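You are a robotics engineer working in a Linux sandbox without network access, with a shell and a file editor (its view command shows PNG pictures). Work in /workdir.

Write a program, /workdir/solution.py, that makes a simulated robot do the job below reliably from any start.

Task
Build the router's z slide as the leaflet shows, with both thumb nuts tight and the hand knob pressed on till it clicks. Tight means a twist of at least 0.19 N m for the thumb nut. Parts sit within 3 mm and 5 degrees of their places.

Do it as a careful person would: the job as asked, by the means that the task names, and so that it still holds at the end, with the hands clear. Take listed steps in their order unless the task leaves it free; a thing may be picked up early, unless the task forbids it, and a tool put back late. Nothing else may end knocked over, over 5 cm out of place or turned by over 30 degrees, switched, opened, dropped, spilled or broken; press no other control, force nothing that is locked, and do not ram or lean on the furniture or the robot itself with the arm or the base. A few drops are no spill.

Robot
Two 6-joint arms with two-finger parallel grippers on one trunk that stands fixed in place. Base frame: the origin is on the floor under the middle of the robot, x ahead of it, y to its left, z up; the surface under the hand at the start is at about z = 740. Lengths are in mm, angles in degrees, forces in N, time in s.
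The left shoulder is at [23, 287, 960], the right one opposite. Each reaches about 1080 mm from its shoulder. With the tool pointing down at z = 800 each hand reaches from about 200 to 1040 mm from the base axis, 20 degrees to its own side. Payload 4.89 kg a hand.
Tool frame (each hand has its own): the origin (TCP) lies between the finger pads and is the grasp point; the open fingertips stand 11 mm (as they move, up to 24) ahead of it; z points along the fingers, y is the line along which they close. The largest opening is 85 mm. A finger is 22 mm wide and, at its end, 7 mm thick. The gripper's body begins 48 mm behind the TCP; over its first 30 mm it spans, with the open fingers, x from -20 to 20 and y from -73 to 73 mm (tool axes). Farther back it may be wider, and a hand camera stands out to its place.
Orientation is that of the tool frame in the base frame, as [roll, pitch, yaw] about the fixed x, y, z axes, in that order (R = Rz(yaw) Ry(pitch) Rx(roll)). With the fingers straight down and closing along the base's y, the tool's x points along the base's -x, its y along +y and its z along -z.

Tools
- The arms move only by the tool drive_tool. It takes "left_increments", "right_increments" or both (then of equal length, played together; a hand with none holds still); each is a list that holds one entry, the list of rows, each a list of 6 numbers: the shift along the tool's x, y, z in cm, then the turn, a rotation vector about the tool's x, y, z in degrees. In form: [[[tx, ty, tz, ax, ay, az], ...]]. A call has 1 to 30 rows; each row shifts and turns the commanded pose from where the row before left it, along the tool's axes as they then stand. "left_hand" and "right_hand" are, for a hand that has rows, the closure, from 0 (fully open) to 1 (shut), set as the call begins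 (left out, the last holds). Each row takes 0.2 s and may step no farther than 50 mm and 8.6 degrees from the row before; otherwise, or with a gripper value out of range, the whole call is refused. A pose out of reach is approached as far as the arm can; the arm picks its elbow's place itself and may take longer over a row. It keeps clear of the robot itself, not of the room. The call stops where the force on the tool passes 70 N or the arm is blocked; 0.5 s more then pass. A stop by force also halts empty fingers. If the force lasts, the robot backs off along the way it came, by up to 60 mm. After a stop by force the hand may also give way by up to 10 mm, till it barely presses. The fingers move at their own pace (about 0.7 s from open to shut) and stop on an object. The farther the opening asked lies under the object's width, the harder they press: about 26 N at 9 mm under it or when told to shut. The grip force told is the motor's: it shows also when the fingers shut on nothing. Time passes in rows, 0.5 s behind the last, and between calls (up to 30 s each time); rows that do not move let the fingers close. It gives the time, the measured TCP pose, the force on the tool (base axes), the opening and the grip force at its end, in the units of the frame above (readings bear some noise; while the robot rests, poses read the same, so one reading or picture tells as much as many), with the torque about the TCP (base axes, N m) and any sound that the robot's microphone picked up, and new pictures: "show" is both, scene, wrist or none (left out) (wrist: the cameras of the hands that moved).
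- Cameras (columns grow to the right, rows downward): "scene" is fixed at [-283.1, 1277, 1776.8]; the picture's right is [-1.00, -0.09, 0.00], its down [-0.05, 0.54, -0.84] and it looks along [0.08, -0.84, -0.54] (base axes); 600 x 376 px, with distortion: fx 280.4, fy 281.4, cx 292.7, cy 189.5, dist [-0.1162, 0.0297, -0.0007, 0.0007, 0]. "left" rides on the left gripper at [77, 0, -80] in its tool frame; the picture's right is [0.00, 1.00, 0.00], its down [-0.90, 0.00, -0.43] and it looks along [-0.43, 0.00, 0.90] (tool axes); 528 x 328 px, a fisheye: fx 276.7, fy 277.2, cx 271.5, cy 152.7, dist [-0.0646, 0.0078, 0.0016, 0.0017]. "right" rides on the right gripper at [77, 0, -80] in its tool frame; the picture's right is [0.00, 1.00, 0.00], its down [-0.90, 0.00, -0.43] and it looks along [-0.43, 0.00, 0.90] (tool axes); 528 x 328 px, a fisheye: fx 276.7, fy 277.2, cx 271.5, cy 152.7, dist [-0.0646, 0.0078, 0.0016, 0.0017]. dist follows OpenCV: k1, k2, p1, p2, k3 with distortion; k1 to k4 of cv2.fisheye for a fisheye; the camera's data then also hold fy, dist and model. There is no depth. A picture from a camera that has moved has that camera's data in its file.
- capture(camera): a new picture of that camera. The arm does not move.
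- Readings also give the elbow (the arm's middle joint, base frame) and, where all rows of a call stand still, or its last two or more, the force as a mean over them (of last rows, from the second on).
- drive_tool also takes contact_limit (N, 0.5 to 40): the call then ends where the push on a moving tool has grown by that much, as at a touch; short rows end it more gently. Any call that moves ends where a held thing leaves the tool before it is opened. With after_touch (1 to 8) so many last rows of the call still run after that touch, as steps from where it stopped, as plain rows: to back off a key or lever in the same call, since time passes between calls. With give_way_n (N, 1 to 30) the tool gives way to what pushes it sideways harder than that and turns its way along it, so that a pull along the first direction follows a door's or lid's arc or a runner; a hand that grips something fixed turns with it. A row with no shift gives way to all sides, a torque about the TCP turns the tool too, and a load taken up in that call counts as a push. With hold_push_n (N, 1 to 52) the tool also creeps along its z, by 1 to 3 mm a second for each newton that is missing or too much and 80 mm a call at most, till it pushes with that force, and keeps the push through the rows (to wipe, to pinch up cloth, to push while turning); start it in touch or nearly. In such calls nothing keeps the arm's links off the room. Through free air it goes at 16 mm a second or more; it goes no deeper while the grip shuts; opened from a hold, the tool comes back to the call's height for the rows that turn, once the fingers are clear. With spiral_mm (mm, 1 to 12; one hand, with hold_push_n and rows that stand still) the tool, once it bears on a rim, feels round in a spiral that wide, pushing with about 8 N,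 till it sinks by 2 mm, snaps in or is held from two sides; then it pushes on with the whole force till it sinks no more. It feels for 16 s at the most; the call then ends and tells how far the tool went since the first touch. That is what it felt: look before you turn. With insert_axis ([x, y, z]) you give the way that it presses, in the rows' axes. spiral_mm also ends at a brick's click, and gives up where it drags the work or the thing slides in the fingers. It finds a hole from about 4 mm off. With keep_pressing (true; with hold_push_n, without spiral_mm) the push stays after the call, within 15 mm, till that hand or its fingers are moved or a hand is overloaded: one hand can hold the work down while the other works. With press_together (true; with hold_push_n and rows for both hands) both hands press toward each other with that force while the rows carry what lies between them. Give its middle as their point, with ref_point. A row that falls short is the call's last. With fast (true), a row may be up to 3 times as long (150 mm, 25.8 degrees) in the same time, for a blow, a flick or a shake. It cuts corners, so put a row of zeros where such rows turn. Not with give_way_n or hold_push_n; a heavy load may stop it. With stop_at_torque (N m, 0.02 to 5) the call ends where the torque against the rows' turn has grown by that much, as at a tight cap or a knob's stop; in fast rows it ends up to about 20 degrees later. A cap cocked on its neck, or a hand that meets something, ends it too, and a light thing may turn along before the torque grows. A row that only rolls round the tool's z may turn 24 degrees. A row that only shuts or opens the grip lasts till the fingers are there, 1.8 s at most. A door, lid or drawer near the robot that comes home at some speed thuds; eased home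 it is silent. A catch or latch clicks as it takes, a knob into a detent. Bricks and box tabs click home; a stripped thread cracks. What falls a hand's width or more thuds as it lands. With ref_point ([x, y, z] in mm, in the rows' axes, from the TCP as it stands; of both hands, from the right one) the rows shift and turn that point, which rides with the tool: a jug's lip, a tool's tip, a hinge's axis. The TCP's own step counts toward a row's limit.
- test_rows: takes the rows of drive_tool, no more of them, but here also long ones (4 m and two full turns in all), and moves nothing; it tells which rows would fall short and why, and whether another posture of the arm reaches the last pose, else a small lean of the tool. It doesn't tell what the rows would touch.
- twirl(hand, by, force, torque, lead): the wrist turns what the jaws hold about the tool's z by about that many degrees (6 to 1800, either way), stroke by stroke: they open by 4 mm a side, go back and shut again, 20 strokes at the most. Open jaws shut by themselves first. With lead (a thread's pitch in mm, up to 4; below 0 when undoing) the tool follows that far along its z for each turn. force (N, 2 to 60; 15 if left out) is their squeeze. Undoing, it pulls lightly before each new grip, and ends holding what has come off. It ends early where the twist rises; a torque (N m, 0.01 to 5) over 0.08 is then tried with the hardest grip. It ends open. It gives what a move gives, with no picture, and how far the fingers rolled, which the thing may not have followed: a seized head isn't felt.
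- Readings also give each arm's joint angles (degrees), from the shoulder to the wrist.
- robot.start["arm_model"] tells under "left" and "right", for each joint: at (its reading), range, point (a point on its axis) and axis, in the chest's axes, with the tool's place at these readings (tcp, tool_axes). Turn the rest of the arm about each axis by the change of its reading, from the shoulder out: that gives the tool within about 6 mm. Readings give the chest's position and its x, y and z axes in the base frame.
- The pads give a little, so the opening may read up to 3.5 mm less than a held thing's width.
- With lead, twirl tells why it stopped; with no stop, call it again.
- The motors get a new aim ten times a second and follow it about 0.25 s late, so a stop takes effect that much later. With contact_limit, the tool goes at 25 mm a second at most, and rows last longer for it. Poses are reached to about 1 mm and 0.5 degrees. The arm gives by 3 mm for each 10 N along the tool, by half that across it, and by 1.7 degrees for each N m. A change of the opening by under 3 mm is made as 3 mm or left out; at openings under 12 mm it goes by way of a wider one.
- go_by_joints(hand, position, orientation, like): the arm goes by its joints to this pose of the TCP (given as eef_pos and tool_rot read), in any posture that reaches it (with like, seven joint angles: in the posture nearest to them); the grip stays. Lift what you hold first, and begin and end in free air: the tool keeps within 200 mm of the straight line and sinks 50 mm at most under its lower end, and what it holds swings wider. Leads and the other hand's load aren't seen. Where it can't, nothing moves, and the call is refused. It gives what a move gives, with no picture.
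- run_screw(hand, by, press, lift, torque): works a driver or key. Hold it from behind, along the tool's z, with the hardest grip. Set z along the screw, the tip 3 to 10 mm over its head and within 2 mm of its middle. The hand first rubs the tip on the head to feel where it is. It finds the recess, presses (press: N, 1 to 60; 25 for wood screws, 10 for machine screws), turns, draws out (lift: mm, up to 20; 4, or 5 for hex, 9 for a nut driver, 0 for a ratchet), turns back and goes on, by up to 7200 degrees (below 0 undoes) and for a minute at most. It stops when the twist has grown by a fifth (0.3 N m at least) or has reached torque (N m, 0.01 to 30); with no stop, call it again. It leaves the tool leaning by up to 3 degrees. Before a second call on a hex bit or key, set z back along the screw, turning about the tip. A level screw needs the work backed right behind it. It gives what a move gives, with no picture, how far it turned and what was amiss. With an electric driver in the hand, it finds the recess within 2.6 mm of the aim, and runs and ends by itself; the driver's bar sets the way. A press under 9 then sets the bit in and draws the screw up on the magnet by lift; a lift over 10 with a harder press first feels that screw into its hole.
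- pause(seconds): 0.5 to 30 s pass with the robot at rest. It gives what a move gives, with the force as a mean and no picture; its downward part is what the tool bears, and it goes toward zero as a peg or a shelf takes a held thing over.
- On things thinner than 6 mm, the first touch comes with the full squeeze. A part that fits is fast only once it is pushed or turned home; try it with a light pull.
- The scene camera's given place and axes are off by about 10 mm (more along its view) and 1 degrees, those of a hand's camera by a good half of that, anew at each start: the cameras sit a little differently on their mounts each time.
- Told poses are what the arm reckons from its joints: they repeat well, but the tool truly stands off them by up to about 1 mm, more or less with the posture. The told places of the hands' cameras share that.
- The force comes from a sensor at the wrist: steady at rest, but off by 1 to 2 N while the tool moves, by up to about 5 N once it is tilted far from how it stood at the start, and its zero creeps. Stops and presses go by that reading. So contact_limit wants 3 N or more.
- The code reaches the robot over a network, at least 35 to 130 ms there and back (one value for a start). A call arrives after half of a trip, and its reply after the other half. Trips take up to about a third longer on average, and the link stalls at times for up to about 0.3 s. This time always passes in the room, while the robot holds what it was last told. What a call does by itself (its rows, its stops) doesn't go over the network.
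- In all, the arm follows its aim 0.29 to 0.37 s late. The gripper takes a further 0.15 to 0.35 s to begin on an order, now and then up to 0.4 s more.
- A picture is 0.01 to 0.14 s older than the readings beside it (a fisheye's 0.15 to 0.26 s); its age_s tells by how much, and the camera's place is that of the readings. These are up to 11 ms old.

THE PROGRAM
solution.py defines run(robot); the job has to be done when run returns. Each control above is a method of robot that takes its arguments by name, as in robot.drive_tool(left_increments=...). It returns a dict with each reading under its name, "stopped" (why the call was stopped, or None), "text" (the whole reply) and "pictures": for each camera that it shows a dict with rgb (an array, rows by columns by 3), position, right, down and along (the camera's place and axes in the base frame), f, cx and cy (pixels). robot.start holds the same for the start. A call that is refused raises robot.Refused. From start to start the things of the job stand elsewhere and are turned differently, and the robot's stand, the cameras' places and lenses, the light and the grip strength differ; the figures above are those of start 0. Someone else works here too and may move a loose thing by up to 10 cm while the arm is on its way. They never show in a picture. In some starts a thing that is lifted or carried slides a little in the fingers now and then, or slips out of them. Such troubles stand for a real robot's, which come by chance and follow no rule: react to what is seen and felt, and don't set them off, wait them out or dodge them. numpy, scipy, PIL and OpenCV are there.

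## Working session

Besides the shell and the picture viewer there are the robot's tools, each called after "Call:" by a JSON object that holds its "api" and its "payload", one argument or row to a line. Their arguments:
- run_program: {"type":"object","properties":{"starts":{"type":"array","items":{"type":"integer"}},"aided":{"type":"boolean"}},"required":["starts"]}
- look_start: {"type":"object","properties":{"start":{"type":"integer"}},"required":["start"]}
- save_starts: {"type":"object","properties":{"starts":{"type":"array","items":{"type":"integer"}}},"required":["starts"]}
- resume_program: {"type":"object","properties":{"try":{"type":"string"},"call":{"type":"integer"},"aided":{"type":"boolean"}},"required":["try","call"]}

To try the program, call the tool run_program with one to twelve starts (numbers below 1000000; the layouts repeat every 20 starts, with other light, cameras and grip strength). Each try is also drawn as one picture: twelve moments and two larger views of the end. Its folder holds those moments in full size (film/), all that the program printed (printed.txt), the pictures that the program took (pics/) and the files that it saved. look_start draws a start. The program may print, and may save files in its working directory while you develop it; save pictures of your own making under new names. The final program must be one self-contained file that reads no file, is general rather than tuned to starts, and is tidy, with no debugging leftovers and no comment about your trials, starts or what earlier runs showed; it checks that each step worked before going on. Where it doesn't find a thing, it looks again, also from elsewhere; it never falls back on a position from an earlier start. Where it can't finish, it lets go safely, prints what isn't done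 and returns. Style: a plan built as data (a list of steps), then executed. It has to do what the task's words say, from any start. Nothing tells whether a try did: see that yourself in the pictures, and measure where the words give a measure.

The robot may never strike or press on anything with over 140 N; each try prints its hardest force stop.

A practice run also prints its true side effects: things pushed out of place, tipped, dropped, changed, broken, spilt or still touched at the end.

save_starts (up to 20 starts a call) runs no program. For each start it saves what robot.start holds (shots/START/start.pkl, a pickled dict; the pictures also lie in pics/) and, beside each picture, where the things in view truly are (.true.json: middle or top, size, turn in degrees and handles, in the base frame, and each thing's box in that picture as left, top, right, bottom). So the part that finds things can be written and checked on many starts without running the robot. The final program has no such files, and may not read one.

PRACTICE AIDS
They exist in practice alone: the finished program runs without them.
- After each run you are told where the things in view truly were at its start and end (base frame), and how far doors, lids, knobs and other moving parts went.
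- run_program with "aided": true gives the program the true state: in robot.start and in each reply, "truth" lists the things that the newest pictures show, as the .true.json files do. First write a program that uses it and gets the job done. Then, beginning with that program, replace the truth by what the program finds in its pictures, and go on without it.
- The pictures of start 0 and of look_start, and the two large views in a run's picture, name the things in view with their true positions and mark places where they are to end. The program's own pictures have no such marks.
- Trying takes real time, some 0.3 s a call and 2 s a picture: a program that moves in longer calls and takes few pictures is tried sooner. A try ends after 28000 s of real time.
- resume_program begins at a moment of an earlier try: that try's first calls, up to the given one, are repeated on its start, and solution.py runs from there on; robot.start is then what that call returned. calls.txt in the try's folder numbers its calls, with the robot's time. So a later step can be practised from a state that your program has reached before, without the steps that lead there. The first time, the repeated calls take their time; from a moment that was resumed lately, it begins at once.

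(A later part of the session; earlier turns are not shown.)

```bash
cd /workdir && ls && cat build.sh && wc -l src/* dev/* && cat src/a_data.py
```

```text
build.sh
dev
mont.py
old
pics
runs
shots
sm.sh
solution.py
src
start0
tab.py
v
#!/bin/bash
# build.sh stub|log|final
cd /workdir
case $1 in
 stub) cat src/a_data.py src/b_arm.py dev/stub.py src/d_job.py dev/logger.py > solution.py;;
 log) cat src/a_data.py src/b_arm.py src/c_*.py src/d_job.py dev/logger.py > solution.py;;
 final) cat src/a_data.py src/b_arm.py src/c_*.py src/d_job.py > solution.py;;
esac
python3 -c "import solution" && wc -l solution.py
   183 src/a_data.py
   255 src/b_arm.py
   388 src/c_1view.py
   243 src/c_2find.py
   390 src/d_job.py
    40 dev/ba.py
    35 dev/col.py
     6 dev/ds.py
    17 dev/e1.py
    41 dev/e2.py
    39 dev/e3.py
    34 dev/e4.py
    55 dev/e5.py
    52 dev/edge0.py
    17 dev/g1.py
    24 dev/g2.py
    13 dev/g3.py
    31 dev/g4.py
     4 dev/leafv.py
    55 dev/lib0.py
    55 dev/lib1.py
    92 dev/logger.py
     2 dev/m1r.npy
    12 dev/mounts.pkl
    55 dev/off.py
    15 dev/pk.py
    79 dev/stub.py
     4 dev/t1.py
    20 dev/t_cal.py
    19 dev/t_close.py
    17 dev/t_fix.py
    14 dev/t_fx2.py
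    18 dev/t_held.py
     9 dev/t_map.py
    13 dev/t_parts.py
     5 dev/t_v.py
    31 dev/vis0.py
  2382 total
"""Builds the router's z slide as its leaflet shows.

Lengths are in mm and angles in degrees. A pose of a hand is the array
(x, y, z, yaw, pitch): the line along which the jaws close is always level, and
the pitch is a turn about that line.
"""
from collections import Counter, namedtuple
from dataclasses import dataclass
from itertools import product

import cv2
import numpy as np
from scipy import ndimage
from scipy.spatial.transform import Rotation

# ---------------------------------------------------------------- the plan

TABLE = 740.0

# part: what is fitted.       y: its place along the base.
# seat: height of its middle over the table when it is set on.
# mouth: height of the hole, rod or stud that it meets first.
# slack: how far over its seat it may be let go.      then: what follows.
Step = namedtuple("Step", "name part y seat mouth slack then")
PLAN = [
    Step("lower bearing", "bearing", 0, 32.5, 34, 4.5, "tamp"),
    Step("first guide rod", "rod", -34, 77, 34, 6, "tamp"),
    Step("second guide rod", "rod", 34, 77, 34, 6, "tamp"),
    Step("first buffer", "buffer", -34, 39, 138, 70, "let slide"),
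    Step("second buffer", "buffer", 34, 39, 138, 70, "let slide"),
    Step("carriage", "carriage", 0, 58, 138, 8, "let slide"),
    Step("first bush", "bush", -34, 62.5, 138, 15, "tamp"),
    Step("second bush", "bush", 34, 62.5, 138, 15, "tamp"),
    Step("lead screw", "screw", 0, 97, 72, 3, "tamp"),
    Step("top bridge", "bridge", 0, 133, 165, 3, "tamp"),
    Step("upper bearing", "bearing", 0, 138.5, 165, 4.5, "tamp"),
    Step("first thumb nut", "nut", -62, 153, 152, 3, "tighten"),
    Step("second thumb nut", "nut", 62, 153, 152, 3, "tighten"),
    Step("spacer", "spacer", 0, 147, 165, 6, "tamp"),
    Step("hand knob", "knob", 0, 163, 165, 4, "click"),
]

# ---------------------------------------------------------------- the things

# An upright prism in a thing's own frame: a rectangle with rounded corners.
Solid = namedtuple("Solid", "x y half_x half_y radius low high")


def disc(diameter, low, high, x=0, y=0):
    return Solid(x, y, 0, 0, diameter / 2, low, high)


def block(size_x, size_y, low, high, x=0, y=0):
    return Solid(x, y, size_x / 2, size_y / 2, 0, low, high)


# A part's frame lies in its middle, a fixture's on the table under its middle.
SHAPES = {
    "bearing": [disc(22, -3.5, 3.5)],
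    "rod": [disc(10, -61, 61)],
    "buffer": [disc(20, -5, 5)],
    "carriage": [block(96, 36, -14, 14)],
    "bush": [disc(15.5, -17.5, 9.5), disc(22, 9.5, 17.5)],
    "screw": [disc(8, -68, 68), disc(10.2, -37, -25), disc(22, -25, -21.5)],
    "bridge": [block(148, 40, -7, 7)],
    "nut": [disc(15, -7.5, -2.5), disc(26, -2.5, 7.5)],
    "spacer": [disc(16, -5, 5)],
    "knob": [disc(19, -10, -4), disc(38, -4, 10)],
    "base": [block(96, 190, 0, 12), block(40, 148, 12, 34)]
    + [disc(12, 34, 126, y=y) for y in (-62, 62)]
    + [disc(6, 126, 152, y=y) for y in (-62, 62)],
    "rack": [block(48, 170, 0, 34)],
    "board": [block(120, 176, 0, 8)]
    + [disc(diameter, 8, high, x, y) for x in (-35, 35)
       for diameter, high, y in ((15, 16, 55), (8, 20, 55), (9, 14, 0), (8, 26, -55))],
    "leaflet": [block(193 - 0.7 * z, 420, z, z + 12, x=96 + 0.2 * z) for z in range(0, 265, 12)],
}

# width: across the jaws.      depth: of the fingertips under its top as it stands.
# station: how far from its top it is taken as it lies.
# squeeze: the opening asked.  shaft: what stands out of it once it is fitted.
Grip = namedtuple("Grip", "width depth station squeeze shaft")
GRIPS = {
    "bearing": Grip(22, 5.2, 3, 0, 8),
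    "rod": Grip(10, 30, 35, 0, 0),
    "buffer": Grip(20, 7.5, 4, 16.5, 10),
    "carriage": Grip(36, 12, 14, 0, 0),
    "bush": Grip(22, 8, 4, 0, 10),
    "screw": Grip(8, 34, 40, 0, 0),
    "bridge": Grip(40, 11, 7, 0, 8),
    "nut": Grip(26, 10.5, 5, 0, 6),
    "spacer": Grip(16, 7, 4, 0, 8),
    "knob": Grip(38, 13, 7, 0, 0),
}
NUT_RUN = 6.0

TOOL_DOWN = np.diag([-1.0, 1.0, -1.0])
CAMERA_AT = np.array([77.0, 0.0, -80.0])


class Mishap(Exception):
    """Something did not go as planned; the step is tried again."""


def about_z(angle):
    c, s = np.cos(np.radians(angle)), np.sin(np.radians(angle))
    return np.array([[c, -s, 0], [s, c, 0], [0, 0, 1]])


def tool_axes(yaw, pitch):
    c, s = np.cos(np.radians(pitch)), np.sin(np.radians(pitch))
    return about_z(yaw) @ np.array([[c, 0, -s], [0, 1, 0], [s, 0, c]]) @ TOOL_DOWN


def heading(vector):
    return np.degrees(np.arctan2(vector[1], vector[0]))


def raised(pose, by):
    return pose + [0, 0, by, 0, 0]


def outline(solid, count=24):
    """Points round the lower and the upper edge of a solid."""
    if solid.radius:
        angles = np.arange(count) * 2 * np.pi / count
        ring = solid.radius * np.c_[np.cos(angles), np.sin(angles)]
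    else:
        side = np.linspace(-1, 1, 8, endpoint=False)
        ones = np.ones(8)
        square = np.c_[np.r_[side, ones, -side, -ones], np.r_[-ones, side, ones, -side]]
        ring = square * [solid.half_x, solid.half_y]
    ring = ring + [solid.x, solid.y]
    return np.vstack([np.c_[ring, np.full(len(ring), z)] for z in (solid.low, solid.high)])


OUTLINES = {kind: [outline(solid) for solid in solids] for kind, solids in SHAPES.items()}


@dataclass(eq=False)
class Thing:
    kind: str
    pos: np.ndarray
    rot: np.ndarray
    fitted: bool = False

    def at(self, local):
        return self.pos + np.asarray(local, float) @ self.rot.T

    @property
    def hulls(self):
        return [self.at(points) for points in OUTLINES[self.kind]]

    @property
    def points(self):
        return np.vstack(self.hulls)

    @property
    def half_height(self):
        return max(solid.high for solid in SHAPES[self.kind])

    @property
    def is_round(self):
        return SHAPES[self.kind][0].radius > 0

    @property
    def tilt(self):
        return np.degrees(np.arccos(np.clip(self.rot[2, 2], -1, 1)))

    def seen_from(self, pos, rot):
        """The same thing, told in the frame at pos with the axes rot."""
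        return Thing(self.kind, (self.pos - pos) @ rot, rot.T @ self.rot)

    def carried_by(self, pos, rot):
        """The reverse of seen_from."""
        return Thing(self.kind, pos + rot @ self.pos, rot @ self.rot)



def seated(step, base, above=0.0):
    """The step's part in its place on the base."""
    return Thing(step.part, base.at([0, step.y, step.seat + above]), base.rot @ about_z(90))
```

```bash
cd /workdir && cat src/b_arm.py
```

```text
# ---------------------------------------------------------------- the arms

STILL = [[0.0] * 6]


def tip_ahead(opening):
    """How far the fingertips stand ahead of the TCP."""
    return np.sqrt(57.5 ** 2 - (opening / 2 - 5.5) ** 2) - 33.6


def hand_cloud(opening):
    """Points on the fingers, gripper body, wrist and camera, in the tool frame."""
    tip, pad = tip_ahead(opening), opening / 2
    cuts = [(tip, 11, pad, pad + 7), (tip - 18, 11, pad, pad + 8), (tip - 34, 13, pad, pad + 11),
            (tip - 42, 19.5, pad, pad + 24), (tip - 48, 19.5, pad, pad + 32), (-48, 20, 0, 73)]
    points = []
    for z, half_x, inner, outer in cuts:
        xs = np.linspace(-half_x, half_x, int(half_x / 1.5) + 2)
        ys = np.linspace(inner, outer, int((outer - inner) / 3) + 2)
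        points += [(x, side * y, z) for x, y, side in product(xs, ys, (-1, 1))]
    for z, radius in ((-78, 25), (-78, 31), (-78, 37), (-78, 43), (-78, 48), (-130, 52), (-190, 70)):
        points += list(outline(disc(2 * radius, z, z), 48)[:48])
    for along, y, back in product(np.linspace(-42, 24, 13), np.linspace(-24, 24, 9), (0, 28)):
        points.append(CAMERA_AT + along * np.array([0.9, 0, 0.43]) + back * np.array([0.43, 0, -0.9]) + [0, y, 0])
    return np.array(points)


def between(start, end, step, turn=8.0):
    """Poses that lead from start (left out) to end in small steps."""
    change = end - start
    count = max(np.linalg.norm(change[:3]) / step, np.linalg.norm(change[3:]) / turn, 1)
    return list(np.linspace(start, end, int(np.ceil(count)) + 1)[1:])


class Arm:
    """One arm. It keeps track of the pose that the robot has been commanded to."""

    def __init__(self, robot, side):
        self.robot, self.side = robot, side
        self.sign = 1 if side == "left" else -1
        self.reply = robot.start
        self.heard = ""
        self.mount = np.zeros(6)
        self.base = None
        self.held = None
        self.take_measured_pose()

    def read(self, name):
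        return np.array(self.reply[f"{self.side}_{name}"], float)

    @property
    def pos(self):
        return self.read("eef_pos")

    @property
    def rot(self):
        return Rotation.from_euler("xyz", self.read("tool_rot"), degrees=True).as_matrix()

    @property
    def opening(self):
        return float(self.read("grip_width"))

    def take_measured_pose(self):
        self.aim_pos, self.aim_rot, self.readings = self.pos, self.rot, 1
        yaw = heading(self.aim_rot[:, 1]) - 90
        shoulder, *_, wrist = self.read("joint angles")
        yaw += 360 * np.round((wrist - shoulder - yaw) / 360)
        ahead = self.aim_rot[:, 2] @ about_z(yaw)
        self.pose = np.r_[self.aim_pos, yaw, np.degrees(np.arctan2(ahead[0], -ahead[2]))]

    def blend_measured_pose(self):
        """Averages out the error in what the commanded pose is thought to be."""
        self.readings = min(self.readings + 1, 5)
        turn = Rotation.from_matrix(self.aim_rot.T @ self.rot).as_rotvec() / self.readings
        self.aim_pos = self.aim_pos + (self.pos - self.aim_pos) / self.readings
        self.aim_rot = self.aim_rot @ Rotation.from_rotvec(turn).as_matrix()

    def reaches(self, pose):
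        """Whether the pose lies well within the arm's length and its wrist's range."""
        axes = tool_axes(*pose[3:])
        wrist = pose[:3] - 242 * axes[:, 2] - [60, 420 * self.sign, 960]
        radius = np.hypot(*wrist[:2])
        if radius < 280:
            return False
        swing = heading(wrist) + self.sign * np.degrees(np.arcsin(134 / radius))
        outward, across, _ = about_z(swing).T
        link = np.cross(axes[:, 2], across)
        if np.linalg.norm(link) < 0.45:
            return False
        link /= np.linalg.norm(link)
        end = wrist - 100 * link
        return (np.hypot(end @ outward, end[2]) < 808 and end[2] > TABLE + 110 - 960
                and axes[:, 0] @ link < 0.97 and abs(pose[3] - swing) < 170)

    def call(self, control, **arguments):
        try:
            self.reply = getattr(self.robot, control)(**arguments)
        except self.robot.Refused as refusal:
            raise Mishap(f"a call was refused: {refusal}") from refusal
        self.heard += " ".join(line for line in self.reply["text"].splitlines() if "heard" in line)
        return self.reply

    def drive(self, rows, opening=None, **options):
        options[f"{self.side}_increments"] = [rows]
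        if opening is not None:
            options[f"{self.side}_hand"] = float(np.clip(1 - opening / 85, 0, 1))
        return self.call("drive_tool", **options)

    def set_opening(self, opening):
        for _ in range(3):
            if not self.drive(STILL, opening)["stopped"]:
                break
            self.take_measured_pose()

    def move(self, *poses, step=35.0, free=True, **options):
        """Goes through the poses. Returns False where a contact_limit ended the move."""
        path = [self.pose]
        for pose in poses:
            path += between(path[-1], pose, step)
        while len(path) > 1:
            leg, path = path[1:29], path[28:]
            rows, pos, rot = [], self.aim_pos, self.aim_rot
            for pose in leg:
                axes = tool_axes(*pose[3:])
                turn = Rotation.from_matrix(rot.T @ axes).as_rotvec(degrees=True)
                rows.append(np.r_[(pose[:3] - pos) @ rot / 10, turn].tolist())
                pos, rot = pose[:3], axes
            reply = self.drive(rows + STILL, **options)
            if reply["stopped"] and "as much as was asked" in reply["stopped"]:
                self.rest_on_line(leg[-1])
                return False
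            if reply["stopped"] or "out of reach" in reply["text"]:
                self.take_measured_pose()
                raise Mishap((reply["stopped"] or "a pose was out of reach").split(";")[0])
            self.pose, self.aim_pos, self.aim_rot = leg[-1], pos, rot
        if free:
            self.blend_measured_pose()
        return True

    def rest_on_line(self, goal):
        """After a touch the commanded pose lies on the way to the goal, as far as the tool got."""
        way = goal - self.pose
        share = (self.pos - self.pose[:3]) @ way[:3] / max(way[:3] @ way[:3], 1e-6)
        self.pose = self.pose + np.clip(share, -0.2, 1) * way
        self.aim_pos, self.aim_rot = self.pose[:3], tool_axes(*self.pose[3:])

    def feel_down(self, z, limit=6.0, step=1.5):
        """Sinks to the height z. Returns False if something is met before."""
        return self.move(raised(self.pose, z - self.pose[2]), step=step, free=False, contact_limit=limit)

    def rise(self, by, **options):
        self.move(raised(self.pose, by), step=15, free=False, **options)

    def look(self):
        return View(self.robot.capture(camera=self.side)["pictures"][self.side], self)


# ---------------------------------------------------------------- room to move

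class Relief:
    """How high things stand over each millimetre of the table, grown sideways by a margin."""

    CORNER, SIZE = np.array([100, -800]), np.array([1300, 1700])

    def __init__(self, things, margin):
        self.map = np.full(self.SIZE, TABLE, np.float32)
        hulls = [hull for thing in things for hull in thing.hulls]
        for hull in sorted(hulls, key=lambda points: points[:, 2].max()):
            corners = cv2.convexHull(np.round((hull[:, :2] - self.CORNER)[:, ::-1] * 16).astype(np.int32))
            top = float(hull[:, 2].max())
            cv2.fillConvexPoly(self.map, corners, top, shift=4)
            if margin:
                cv2.polylines(self.map, [corners], True, top, 2 * margin, shift=4)

    def floor(self, pose, cloud):
        """The height down to which the TCP can sink at this pose before the cloud touches."""
        points = cloud @ tool_axes(*pose[3:]).T
        cells = np.clip(np.round(points[:, :2] + pose[:2] - self.CORNER).astype(int), 0, self.SIZE - 1)
        return float((self.map[cells[:, 0], cells[:, 1]] - points[:, 2]).max())


class Room:
    """Tells where a hand has room among some things."""

    def __init__(self, things):
        self.reliefs = {margin: Relief(things, margin) for margin in (1, 2, 3, 5, 8, 14)}

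    def floor(self, pose, cloud, margin=2):
        return self.reliefs[margin].floor(pose, cloud) + 1

    def clearance(self, pose, cloud):
        """The widest margin that the hand keeps when it comes straight down to the pose."""
        best = 0
        for margin in (1, 2, 3, 5, 8):
            if self.floor(pose, cloud, margin) > pose[2] + 0.1:
                break
            best = margin
        return best

    def route(self, arm, start, goal, cloud, cruise=0):
        """A short and low way from right over the start to right over the goal, or None."""
        vias = [goal + [x, y, 0, 0, 0] for x, y in product((-220, -90, 0, 70), (-200, -110, 0, 110, 200))]
        for margin, least in ((14, cruise), (14, 0), (8, 0)):
            paths = [self.path_through([start, goal], cloud, margin, least)]
            if not all(map(arm.reaches, paths[0][::-2])) or arm.held and paths[0][:, 2].max() > max(start[2], goal[2]) + 25:
                paths += [self.path_through([start, via, goal], cloud, margin, least) for via in vias]
            for path in sorted(paths, key=lambda path: 12 * len(path) + 4 * path[:, 2].max() + 2 * path[:, 2].mean()):
                if all(map(arm.reaches, path[::-2])):
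                    return path
        return None

    def path_through(self, stops, cloud, margin, least):
        """Level steps through the stops, lifted over what stands in the way, without dips."""
        path = np.array([stops[0]] + [pose for a, b in zip(stops, stops[1:])
                                      for pose in between(a, np.r_[b[:2], a[2], b[3:]], 12, 5)])
        heights = ndimage.maximum_filter1d([max(self.floor(pose, cloud, margin) + margin, least) for pose in path], 3)
        heights[[0, -1]] = np.maximum(heights[[0, -1]], [stops[0][2], stops[-1][2]])
        path[:, 2] = np.minimum(np.maximum.accumulate(heights), np.maximum.accumulate(heights[::-1])[::-1])
        return path


class Bench:
    """The two arms, what is known to stand on the table, and the ways among it."""

    def __init__(self, robot):
        self.arms = [Arm(robot, "left"), Arm(robot, "right")]
        self.fixtures, self.parts = {}, []

    def things(self, but=None):
        return [thing for thing in [*self.fixtures.values(), *self.parts] if thing is not but]

    def travel(self, arm, goal, opening=None):
        """Takes the hand, and what it holds, over everything to the goal. The other arm makes room."""
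        for other in self.arms:
            if other is not arm:
                self.park(other)
        self.go(arm, goal, opening)

    def go(self, arm, goal, opening=None):
        cloud = np.vstack([hand_cloud(arm.opening), arm.held.points if arm.held else hand_cloud(opening or arm.opening)])
        cruise = 0 if arm.held else min(max(arm.pose[2], goal[2]), TABLE + 190)
        path = Room(self.things()).route(arm, arm.pose, goal, cloud, cruise)
        if path is None:
            raise Mishap("no way was found for the hand")
        if path[0, 2] > arm.pose[2] + 1:
            arm.rise(path[0, 2] - arm.pose[2])
        arm.move(*(path[1:] if arm.held else [*path[1:-1:2], path[-1]]), opening=opening)
        if arm.pose[2] > goal[2] + 0.5:
            arm.move(goal, step=12)

    def park(self, arm):
        home = np.array([420.0, 470 * arm.sign, 1020, 0, 0])
        if np.abs(arm.pose - home).max() > 5:
            self.go(arm, home)
```

```bash
cd /workdir && cat src/c_1view.py
```

```text
# ---------------------------------------------------------------- pictures

BLUE_TABLE, WOOD, BRASS, RED, GREEN, BLUE, DARK, LIGHT = (1 << bit for bit in range(8))
STEEL = DARK | LIGHT
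COLOURS = {"bearing": RED, "rod": STEEL, "buffer": DARK, "carriage": GREEN, "bush": BRASS | WOOD, "screw": STEEL,
           "bridge": STEEL, "nut": RED, "spacer": BLUE, "knob": STEEL,
           "base": WOOD, "rack": WOOD, "board": WOOD, "leaflet": LIGHT}

# Where only a piece of a thing has the colour that gives it away.
TELLTALES = {"bearing": (RED, [disc(20, -3.5, 3.5)]), "screw": (BRASS, SHAPES["screw"][2:])}

# Circles that show on the top (high) and the underside (low) of a thing.
MARKS = {
    "bearing": [disc(diameter, -3.5, 3.5) for diameter in (8.6, 12, 18)],
    "buffer": [disc(11, -5, 5)],
    "carriage": [disc(diameter, -14, 14, x) for diameter, x in ((16.5, -34), (11, 0), (16.5, 34))],
    "bush": [disc(10.8, -17.5, 17.5)],
    "bridge": [disc(23, None, 7), disc(12, -7, None)]
    + [disc(diameter, -7, 7, side * x) for diameter, x in ((10.8, 34), (7.3, 62)) for side in (-1, 1)],
    "nut": [disc(6.5, -7.5, 7.5)],
    "spacer": [disc(9, -5, 5)],
    "knob": [disc(25, None, 10), disc(8, -10, None)],
    "base": [disc(23.5, None, 34), disc(11.2, None, 34, y=-34), disc(11.2, None, 34, y=34)],
}


def colour_classes(rgb):
    """Sorts the pixels by how their colour differs from that of the blue table."""
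    logs = np.log(cv2.GaussianBlur(rgb.astype(np.float32), (0, 0), 0.8) + 6)
    light, red, blue = logs[..., 1], logs[..., 0] - logs[..., 1], logs[..., 2] - logs[..., 1]
    bluish = (blue - red > 0.12) & (np.abs(blue + red + 0.05) < 0.12) & (light > np.log(45))
    if bluish.sum() < 500:
        return np.zeros(light.shape, np.uint8)
    bluish &= blue - red > np.percentile((blue - red)[bluish], 85) - 0.08
    light, red, blue = (channel - np.median(channel[bluish]) for channel in (light, red, blue))
    tests = [(red + blue > 0.18) & (red > 0.3), (blue - red > 0.3) & (blue > 0.08), (red + blue < -0.16) & (red < 0.04),
             blue < -0.63, blue < -0.27, (red - blue > 0.12) & (light < -0.5) | (light < -1.1), red - blue > 0.15]
    return np.select(tests, [RED, BLUE, GREEN, BRASS, WOOD, DARK, LIGHT], BLUE_TABLE).astype(np.uint8)


class View:
    """A picture from a hand's fisheye camera."""

    def __init__(self, picture, arm):
        self.arm, self.tool, self.opening = arm, (arm.pos, arm.rot), arm.opening
        self.rgb = np.asarray(picture["rgb"], np.float32)
        self.focus = np.array([picture["f"], picture["fy"]])
        self.centre = np.array([picture["cx"], picture["cy"]])
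        self.bend = np.r_[np.asarray(picture["dist"])[3::-1], 1]
        axes = np.array([picture["right"], picture["down"], picture["along"]], float).T
        self.told = np.array(picture["position"], float), Rotation.from_matrix(axes).as_matrix()
        self.classes = colour_classes(self.rgb)
        self.set_mount(arm.mount)
        self.find_blind_spots()

    def set_mount(self, mount):
        """Corrects the told place of the camera by a shift and a turn in its own axes."""
        pos, rot = self.told
        self.mount = mount
        self.eye = pos + rot @ mount[:3]
        self.axes = rot @ Rotation.from_rotvec(mount[3:], degrees=True).as_matrix()

    def project(self, points):
        local = (points - self.eye) @ self.axes
        off = np.hypot(local[..., 0], local[..., 1]) + 1e-9
        angle = np.minimum(np.arctan2(off, local[..., 2]), 1.6)
        return local[..., :2] * (angle * np.polyval(self.bend, angle ** 2) / off)[..., None] * self.focus + self.centre

    def paint(self, image, points, value, grow):
        corners = cv2.convexHull(np.round(self.project(points) * 16).astype(np.int32))
        cv2.fillConvexPoly(image, corners, value, shift=4)
        cv2.polylines(image, [corners], True, value, 2 * grow, shift=4)

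    def find_blind_spots(self):
        """Marks where the picture shows the fingers or the lens's rim."""
        rows, columns = np.indices(self.rgb.shape[:2])
        blind = (np.hypot(columns - self.centre[0], rows - self.centre[1]) > 265).astype(np.uint8)
        cloud, tip = hand_cloud(self.opening), tip_ahead(self.opening)
        for side, (front, back) in product((-1, 1), ((tip + 1, tip - 35), (tip - 33, -49))):
            piece = cloud[(cloud[:, 1] * side > self.opening / 2 - 1) & (cloud[:, 2] < front) & (cloud[:, 2] > back)]
            self.paint(blind, self.tool[0] + piece @ self.tool[1].T, 1, 1)
        blind[[0, -1]] = blind[:, [0, -1]] = 1
        self.blind = blind > 0

    def index(self, points):
        pixels = np.clip(np.round(self.project(points)), 0, np.array(self.rgb.shape[1::-1]) - 1).astype(int)
        return pixels[..., 1], pixels[..., 0]

    def known_layer(self, things):
        """For each pixel: how high the known thing is that covers it, and whether that explains its colour."""
        tops = np.zeros(self.classes.shape, np.float32)
        allowed = np.zeros_like(self.classes)
        for thing in things:
            for number, hull in enumerate(thing.hulls):
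                cover = np.zeros_like(allowed)
                self.paint(cover, hull, 1, 1)
                np.maximum(tops, cover * hull[:, 2].max(), out=tops)
                wooden = number == 0 and thing.kind in FIXTURES
                allowed |= cover * np.uint8(WOOD | LIGHT if wooden else STEEL | COLOURS[thing.kind])
        return tops, (self.classes & allowed) > 0

    def find_edges(self, points, tangents, reach):
        """Looks across each expected edge for the change of colour. Returns pixels, normals and strengths."""
        pixels = self.project(points)
        along = self.project(points + 0.1 * tangents) - pixels
        along /= np.linalg.norm(along, axis=1, keepdims=True) + 1e-9
        normals = along[:, ::-1] * [-1, 1]
        offsets = np.arange(-reach - 1, reach + 1.01, 0.25)
        profile = 0
        for beside in (-1, 0, 1):
            grid = ((pixels + beside * along)[:, None] + offsets[:, None] * normals[:, None]).astype(np.float32)
            profile = profile + cv2.remap(self.rgb, grid[..., 0], grid[..., 1], cv2.INTER_CUBIC) / 3
        slope = 4 * np.linalg.norm(ndimage.gaussian_filter1d(profile, 2, axis=1, order=1, mode="nearest"), axis=2)
        before, peak, after = slope[:, 3:-5], slope[:, 4:-4], slope[:, 5:-3]
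        worth = np.where((peak >= before) & (peak >= after), peak, 0) * np.exp(-(offsets[4:-4] / reach) ** 2)
        best = np.arange(len(points)), worth.argmax(1)
        bump = np.clip(0.5 * (before - after)[best] / ((before - 2 * peak + after)[best] - 1e-6), -1, 1)
        found = pixels + (offsets[4:-4][best[1]] + 0.25 * bump)[:, None] * normals
        return found, normals, np.clip((peak[best] - 2) / 8, 0, 1) * (worth[best] > 0)


# ---------------------------------------------------------------- fitting shapes to edges

def edge_lines(solid, eye):
    """Points and tangents along those edges of a solid that are turned to the eye."""
    eye = eye - [solid.x, solid.y, 0]
    if solid.radius:
        count = int(10 + 2 * solid.radius)
        angles = np.arange(count) * 2 * np.pi / count
        normals = np.c_[np.cos(angles), np.sin(angles)]
        ring = solid.radius * normals
    else:
        ring, normals = [], []
        for normal in np.array([[1, 0], [-1, 0], [0, 1], [0, -1]]):
            half = np.array([solid.half_x, solid.half_y])
            length = half @ np.abs(normal[::-1]) - 4
            for share in np.linspace(-1, 1, int(length / 3) + 2):
                ring.append(normal * half + share * length * normal[::-1])
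                normals.append(normal)
        ring, normals = np.array(ring), np.array(normals)
    facing = ((eye[:2] - ring) * normals).sum(1) / np.linalg.norm(eye)
    lines = []
    for z, side in ((solid.high, 1), (solid.low, -1)):
        if z is not None:
            seen = (facing > 0.12) | (side * (eye[2] - z) > 0)
            lines.append(np.c_[ring, np.full(len(ring), z), -normals[:, 1], normals[:, 0], 0 * facing][seen])
    distance = np.hypot(*eye[:2])
    if solid.radius and None not in solid and distance > max(1.5 * solid.radius, 0.15 * abs(eye[2])):
        heights = np.linspace(solid.low, solid.high, int((solid.high - solid.low) / 4) + 3)[1:-1]
        for side in (-1, 1):
            x, y = solid.radius * about_z(heading(eye) + side * np.degrees(np.arccos(solid.radius / distance)))[:2, 0]
            lines.append([[x, y, z, 0, 0, 1] for z in heights])
    return np.vstack(lines + [np.zeros((0, 6))]) + [solid.x, solid.y, 0, 0, 0, 0]


def hidden(points, eye, things):
    """Which of the points lie behind one of the things."""
    ways = (eye - points) / np.linalg.norm(eye - points, axis=1, keepdims=True)
    samples = points[:, None] + np.r_[1.5:8:1.5, 9:150:4][:, None] * ways[:, None]
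    low, high = samples.min((0, 1)), samples.max((0, 1))
    covered = np.zeros(len(points), bool)
    for thing in things:
        local = (samples - thing.pos) @ thing.rot
        for solid, hull in zip(SHAPES[thing.kind], thing.hulls):
            if (hull.max(0) > low).all() and (hull.min(0) < high).all():
                out = np.abs(local[..., :2] - [solid.x, solid.y]) - [solid.half_x, solid.half_y]
                within = np.hypot(out[..., 0], out[..., 1]) < solid.radius - 0.3 if solid.radius else out.max(-1) < -0.3
                covered |= (within & (local[..., 2] > solid.low + 0.2) & (local[..., 2] < solid.high - 0.2)).any(1)
    return covered


def visible_edges(thing, view, others):
    """The edges of the thing that the view shows: points and tangents in the thing's frame."""
    eye = (view.eye - thing.pos) @ thing.rot
    lines = [edge_lines(solid, eye) for solid in SHAPES[thing.kind]]
    for mark in MARKS.get(thing.kind, []):
        face = mark._replace(low=None) if eye[2] > 0 else mark._replace(high=None)
        if abs(eye[2]) > thing.half_height + 0.2 * np.linalg.norm(eye) * (thing.kind != "base"):
            lines.append(edge_lines(face, eye))
    lines = np.vstack(lines)
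    points = thing.at(lines[:, :3])
    lines = lines[~view.blind[view.index(points)] & ~hidden(points, view.eye, [thing, *others])]
    return lines[:, :3], lines[:, 3:]


def fit_edges(thing, views, leeway, others=(), reaches=(4, 3, 2, 1.5), axes=np.eye(3), calibrate=False):
    """Moves the thing till its edges lie on those in the views. Returns it and how well it fits (0 to 1).

    leeway tells by how much it may be off: three shifts and three turns in the given axes.
    With calibrate, the mount of the views' camera is fitted along with it.
    """
    spread = np.r_[leeway, [8, 8, 12, 1, 1, 1] if calibrate else []] + 1e-3
    first = np.r_[np.zeros(6), views[0].arm.mount if calibrate else []]

    def posed(values):
        if calibrate:
            for view in views:
                view.set_mount(values[6:])
        turn = Rotation.from_rotvec(axes @ values[3:6], degrees=True).as_matrix()
        return Thing(thing.kind, thing.pos + axes @ values[:3], turn @ thing.rot)

    def misses(values):
        moved = posed(values)
        return np.concatenate([((view.project(moved.at(points)) - found) * normals).sum(1)
                               for view, points, found, normals, _ in seen])

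    values = first
    for reach in reaches:
        moved, seen = posed(values), []
        for view in views:
            points, tangents = visible_edges(moved, view, others)
            if len(points):
                seen.append((view, points, *view.find_edges(moved.at(points), tangents @ moved.rot.T, reach)))
        if not seen:
            return thing, 0.0
        strength = np.concatenate([entry[4] for entry in seen])
        miss = misses(values)
        slopes = np.array([misses(values + 0.01 * unit) - miss for unit in np.eye(len(values))]).T / 0.01
        change = np.zeros(len(values))
        for _ in range(6):
            weights = strength / (1 + ((miss + slopes @ change) * 3 / reach) ** 2) ** 2
            change = -np.linalg.solve(slopes.T * weights @ slopes + np.diag(spread ** -2.0),
                                      slopes.T * weights @ miss + values / spread ** 2)
        values = values + change
    quality = (strength * np.exp(-misses(values) ** 2 / 0.8)).sum() / (len(strength) + 5)
    return posed(values), float(quality)


def colour_match(thing, views, others=()):
    """The share of the thing that has its colour in the views."""
    colours, solids = TELLTALES.get(thing.kind, (COLOURS[thing.kind], SHAPES[thing.kind]))
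    points = np.vstack([outline(solid._replace(half_x=solid.half_x - 4, half_y=solid.half_y - 4,
                                               radius=0.75 * solid.radius)) for solid in solids]) * [1, 1, 0.95]
    hits = []
    for view in views:
        facing = points[:, 2] * ((view.eye - thing.pos) @ thing.rot[:, 2]) > 0
        spots = thing.at(points[facing] if thing.kind == "bearing" else points)
        index = view.index(spots[~hidden(spots, view.eye, others)])
        hits += list((view.classes[index] & colours > 0)[~view.blind[index]])
    return sum(hits) / (len(hits) + 2)


# ---------------------------------------------------------------- finding things by colour

FIXTURES = ("board", "base", "rack")
SYMMETRIC = ("bearing", "rod", "buffer", "spacer", "carriage")
TILT_WHEN_LYING = {"bush": 83, "screw": 94.5}
RACK_HOLES = (-55, 0, 55)
HEIGHT_IN_RACK = {"rod": 69, "screw": 76}

# merit: how well the thing's edges and colours agree with the pictures, from 0 to 1.
Sighting = namedtuple("Sighting", "merit thing")


class Map:
    """What a set of views shows over a rectangle of the table, at any height."""

    def __init__(self, views, known, middle, half, cell):
        self.views, self.cell = views, cell
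        steps = [np.arange(-extent, extent + 0.1, cell) + centre for centre, extent in zip(middle, half)]
        self.grid = np.stack(np.meshgrid(*steps, indexing="ij"), -1)
        cells = np.clip(np.round(self.grid - Relief.CORNER).astype(int), 0, Relief.SIZE - 1)
        relief = Relief([thing for thing in known if thing.kind in FIXTURES or thing.fitted], 0)
        self.ground = cv2.morphologyEx(relief.map, cv2.MORPH_OPEN, np.ones((25, 25)))[cells[..., 0], cells[..., 1]]
        self.samples = {}
        self.layers = [view.known_layer(known) for view in views]

    def explain(self, thing):
        """Takes one more thing as known."""
        for view, (tops, explained) in zip(self.views, self.layers):
            more_tops, more_explained = view.known_layer([thing])
            np.maximum(tops, more_tops, out=tops)
            explained |= more_explained

    def share(self, colours, height):
        """How many of the views show one of the colours at each cell, this high over the ground."""
        height = 2 * self.cell * round(height / 2 / self.cell)
        if height not in self.samples:
            points = np.dstack([self.grid, self.ground + height])
            self.samples[height] = [(np.ravel_multi_index(view.index(points), view.blind.shape).astype(np.int32),
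                                     np.float32(250 / np.linalg.norm(points - view.eye, axis=2)) ** 3)
                                    for view in self.views]
        votes = total = 0
        for view, (tops, explained), (index, weight) in zip(self.views, self.layers, self.samples[height]):
            match = view.classes & colours > 0
            weight = weight * (~view.blind.take(index) & (tops.take(index) < self.ground + height + 10))
            votes = votes + weight * (match & ~explained).take(index)
            total = total + weight * np.where(match & explained, np.float32(0.3), np.float32(1)).take(index)
        return votes / (total + 0.01)

    def table_top(self):
        """The corners of the blue table top, as far as the map goes."""
        blue = cv2.erode((self.share(BLUE_TABLE, 0) > 0.7).astype(np.uint8), np.ones((7, 7)))
        return cv2.convexHull(self.grid[blue > 0].astype(np.float32))[:, 0]

    def distances(self, hulls, size):
        """How far each cell of a square lies from the hulls, which are told from its middle."""
        image = np.ones((2 * size + 1, 2 * size + 1), np.uint8)
        for hull in hulls:
            corners = cv2.convexHull(np.round((hull[:, 1::-1] / self.cell + size) * 16).astype(np.int32))
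            cv2.fillConvexPoly(image, corners, 0, shift=4)
        return cv2.distanceTransform(image, cv2.DIST_L2, 3) * self.cell

    def template(self, thing):
        """The heights at which a thing is widest, and a kernel of where its colour is and is not."""
        hulls = thing.hulls
        levels = max(hulls, key=lambda hull: np.ptp(hull[:, 0]) * np.ptp(hull[:, 1]))[:, 2]
        heights = (levels.min(), levels.max()) if thing.tilt % 180 < 1 else (levels.mean(),)
        if thing.kind in FIXTURES:
            heights = heights[1:]
        if thing.kind == "leaflet":
            heights, hulls = (6,), [thing.at(outline(block(16, 420, 0, 0, x=12)))]
        size = int((max(np.abs(hull[:, :2]).max() for hull in hulls) + 12) / self.cell)
        offsets = (np.moveaxis(np.indices((2 * size + 1,) * 2), 0, -1) - size) * self.cell
        away = self.distances(hulls, size)
        inside, around = away == 0, (away > 1.5) & (away < 8)
        if thing.kind == "bearing" and thing.tilt < 45:
            radius = np.linalg.norm(offsets, axis=2)
            heights, inside, around = heights[1:], np.abs(radius - 7.5) < 1.6, (radius < 3.5) | (np.abs(radius - 13) < 2)
        if thing.kind == "base":
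            from_block = self.distances(hulls[1:2], size)
            inside, around = inside & (from_block > 8), around | (from_block == 0)
        if thing.kind == "leaflet":
            around = (away > 4) & (away < 20) & (offsets @ thing.rot[:2, 0] < 20)
        return heights, (inside / inside.sum() - around / around.sum()).astype(np.float32)

    def scores(self, stances, within):
        """How well a thing in each stance would explain the colours, at each cell within a polygon."""
        allowed = np.zeros(self.ground.shape, np.uint8)
        cv2.fillConvexPoly(allowed, np.round((within - self.grid[0, 0])[:, ::-1] / self.cell).astype(np.int32), 1)
        shares, scores = {}, []
        for stance in stances:
            heights, kernel = self.template(stance)
            key = tuple(np.round(heights))
            if key not in shares:
                shares[key] = np.min([self.share(COLOURS[stance.kind], height) for height in key], 0)
            scores.append(allowed * cv2.filter2D(shares[key], -1, kernel, borderType=cv2.BORDER_REPLICATE))
        return np.array(scores)

    def placed(self, stance, scores):
        """The best of the scores, and the stance moved to its cell."""
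        cell = np.unravel_index(scores.argmax(), scores.shape)
        return float(scores[cell]), Thing(stance.kind, stance.pos + np.r_[self.grid[cell], self.ground[cell]], stance.rot)

    def best(self, stances, within):
        scores = self.scores(stances, within)
        return max(map(self.placed, stances, scores), key=lambda found: found[0])

    def candidates(self, stances, within, count, least=0.3):
        """The likeliest places of a thing; for each, its likeliest stances there."""
        scores = self.scores(stances, within)
        for _ in range(count):
            score, thing = self.placed(stances[0], scores.max(0))
            if score < least:
                return
            distance = np.linalg.norm(self.grid - thing.pos[:2], axis=2)
            near, best = distance < 20, {}
            for stance, layer in zip(stances, scores):
                found = self.placed(stance, layer * near)
                turn = heading(stance.rot[:, 2]) % 360 // 180 if 45 < stance.tilt < 135 else 0
                key = round(stance.tilt), round(stance.pos[2]), turn
                best[key] = max(best.get(key, found), found, key=lambda entry: entry[0])
            yield [thing for other, thing in best.values() if other > 0.4 * score]
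            scores[:, distance < max(np.ptp(thing.points[:, :2], axis=0).max() / 2, 16)] = 0


def square(middle, half):
    return np.asarray(middle)[:2] + np.array([[-1, -1], [1, -1], [1, 1], [-1, 1]]) * half


def resting(kind, yaw=0.0, tilt=0.0, lift=0.0):
    """A thing at the origin that lies on a level ground, its axis tilted towards the yaw."""
    thing = Thing(kind, np.zeros(3), about_z(yaw) @ Rotation.from_euler("y", tilt, degrees=True).as_matrix())
    thing.pos[2] = lift - thing.points[:, 2].min()
    return thing


def stances(kind):
    """The ways in which a loose part can lie."""
    if kind in ("carriage", "bridge"):
        return [resting(kind, yaw) for yaw in range(0, 180, 6)]
    lying = [resting(kind, yaw, TILT_WHEN_LYING.get(kind, 90))
             for yaw in range(0, 180 if kind in SYMMETRIC else 360, 5 if kind in ("rod", "screw") else 30)]
    if kind == "screw":
        return lying
    if kind == "bearing":
        return [resting(kind, lift=lift) for lift in (0, 4, 8)] + lying
    return [resting(kind)] + [resting(kind, 0, 180)] * (kind not in SYMMETRIC) + lying
```

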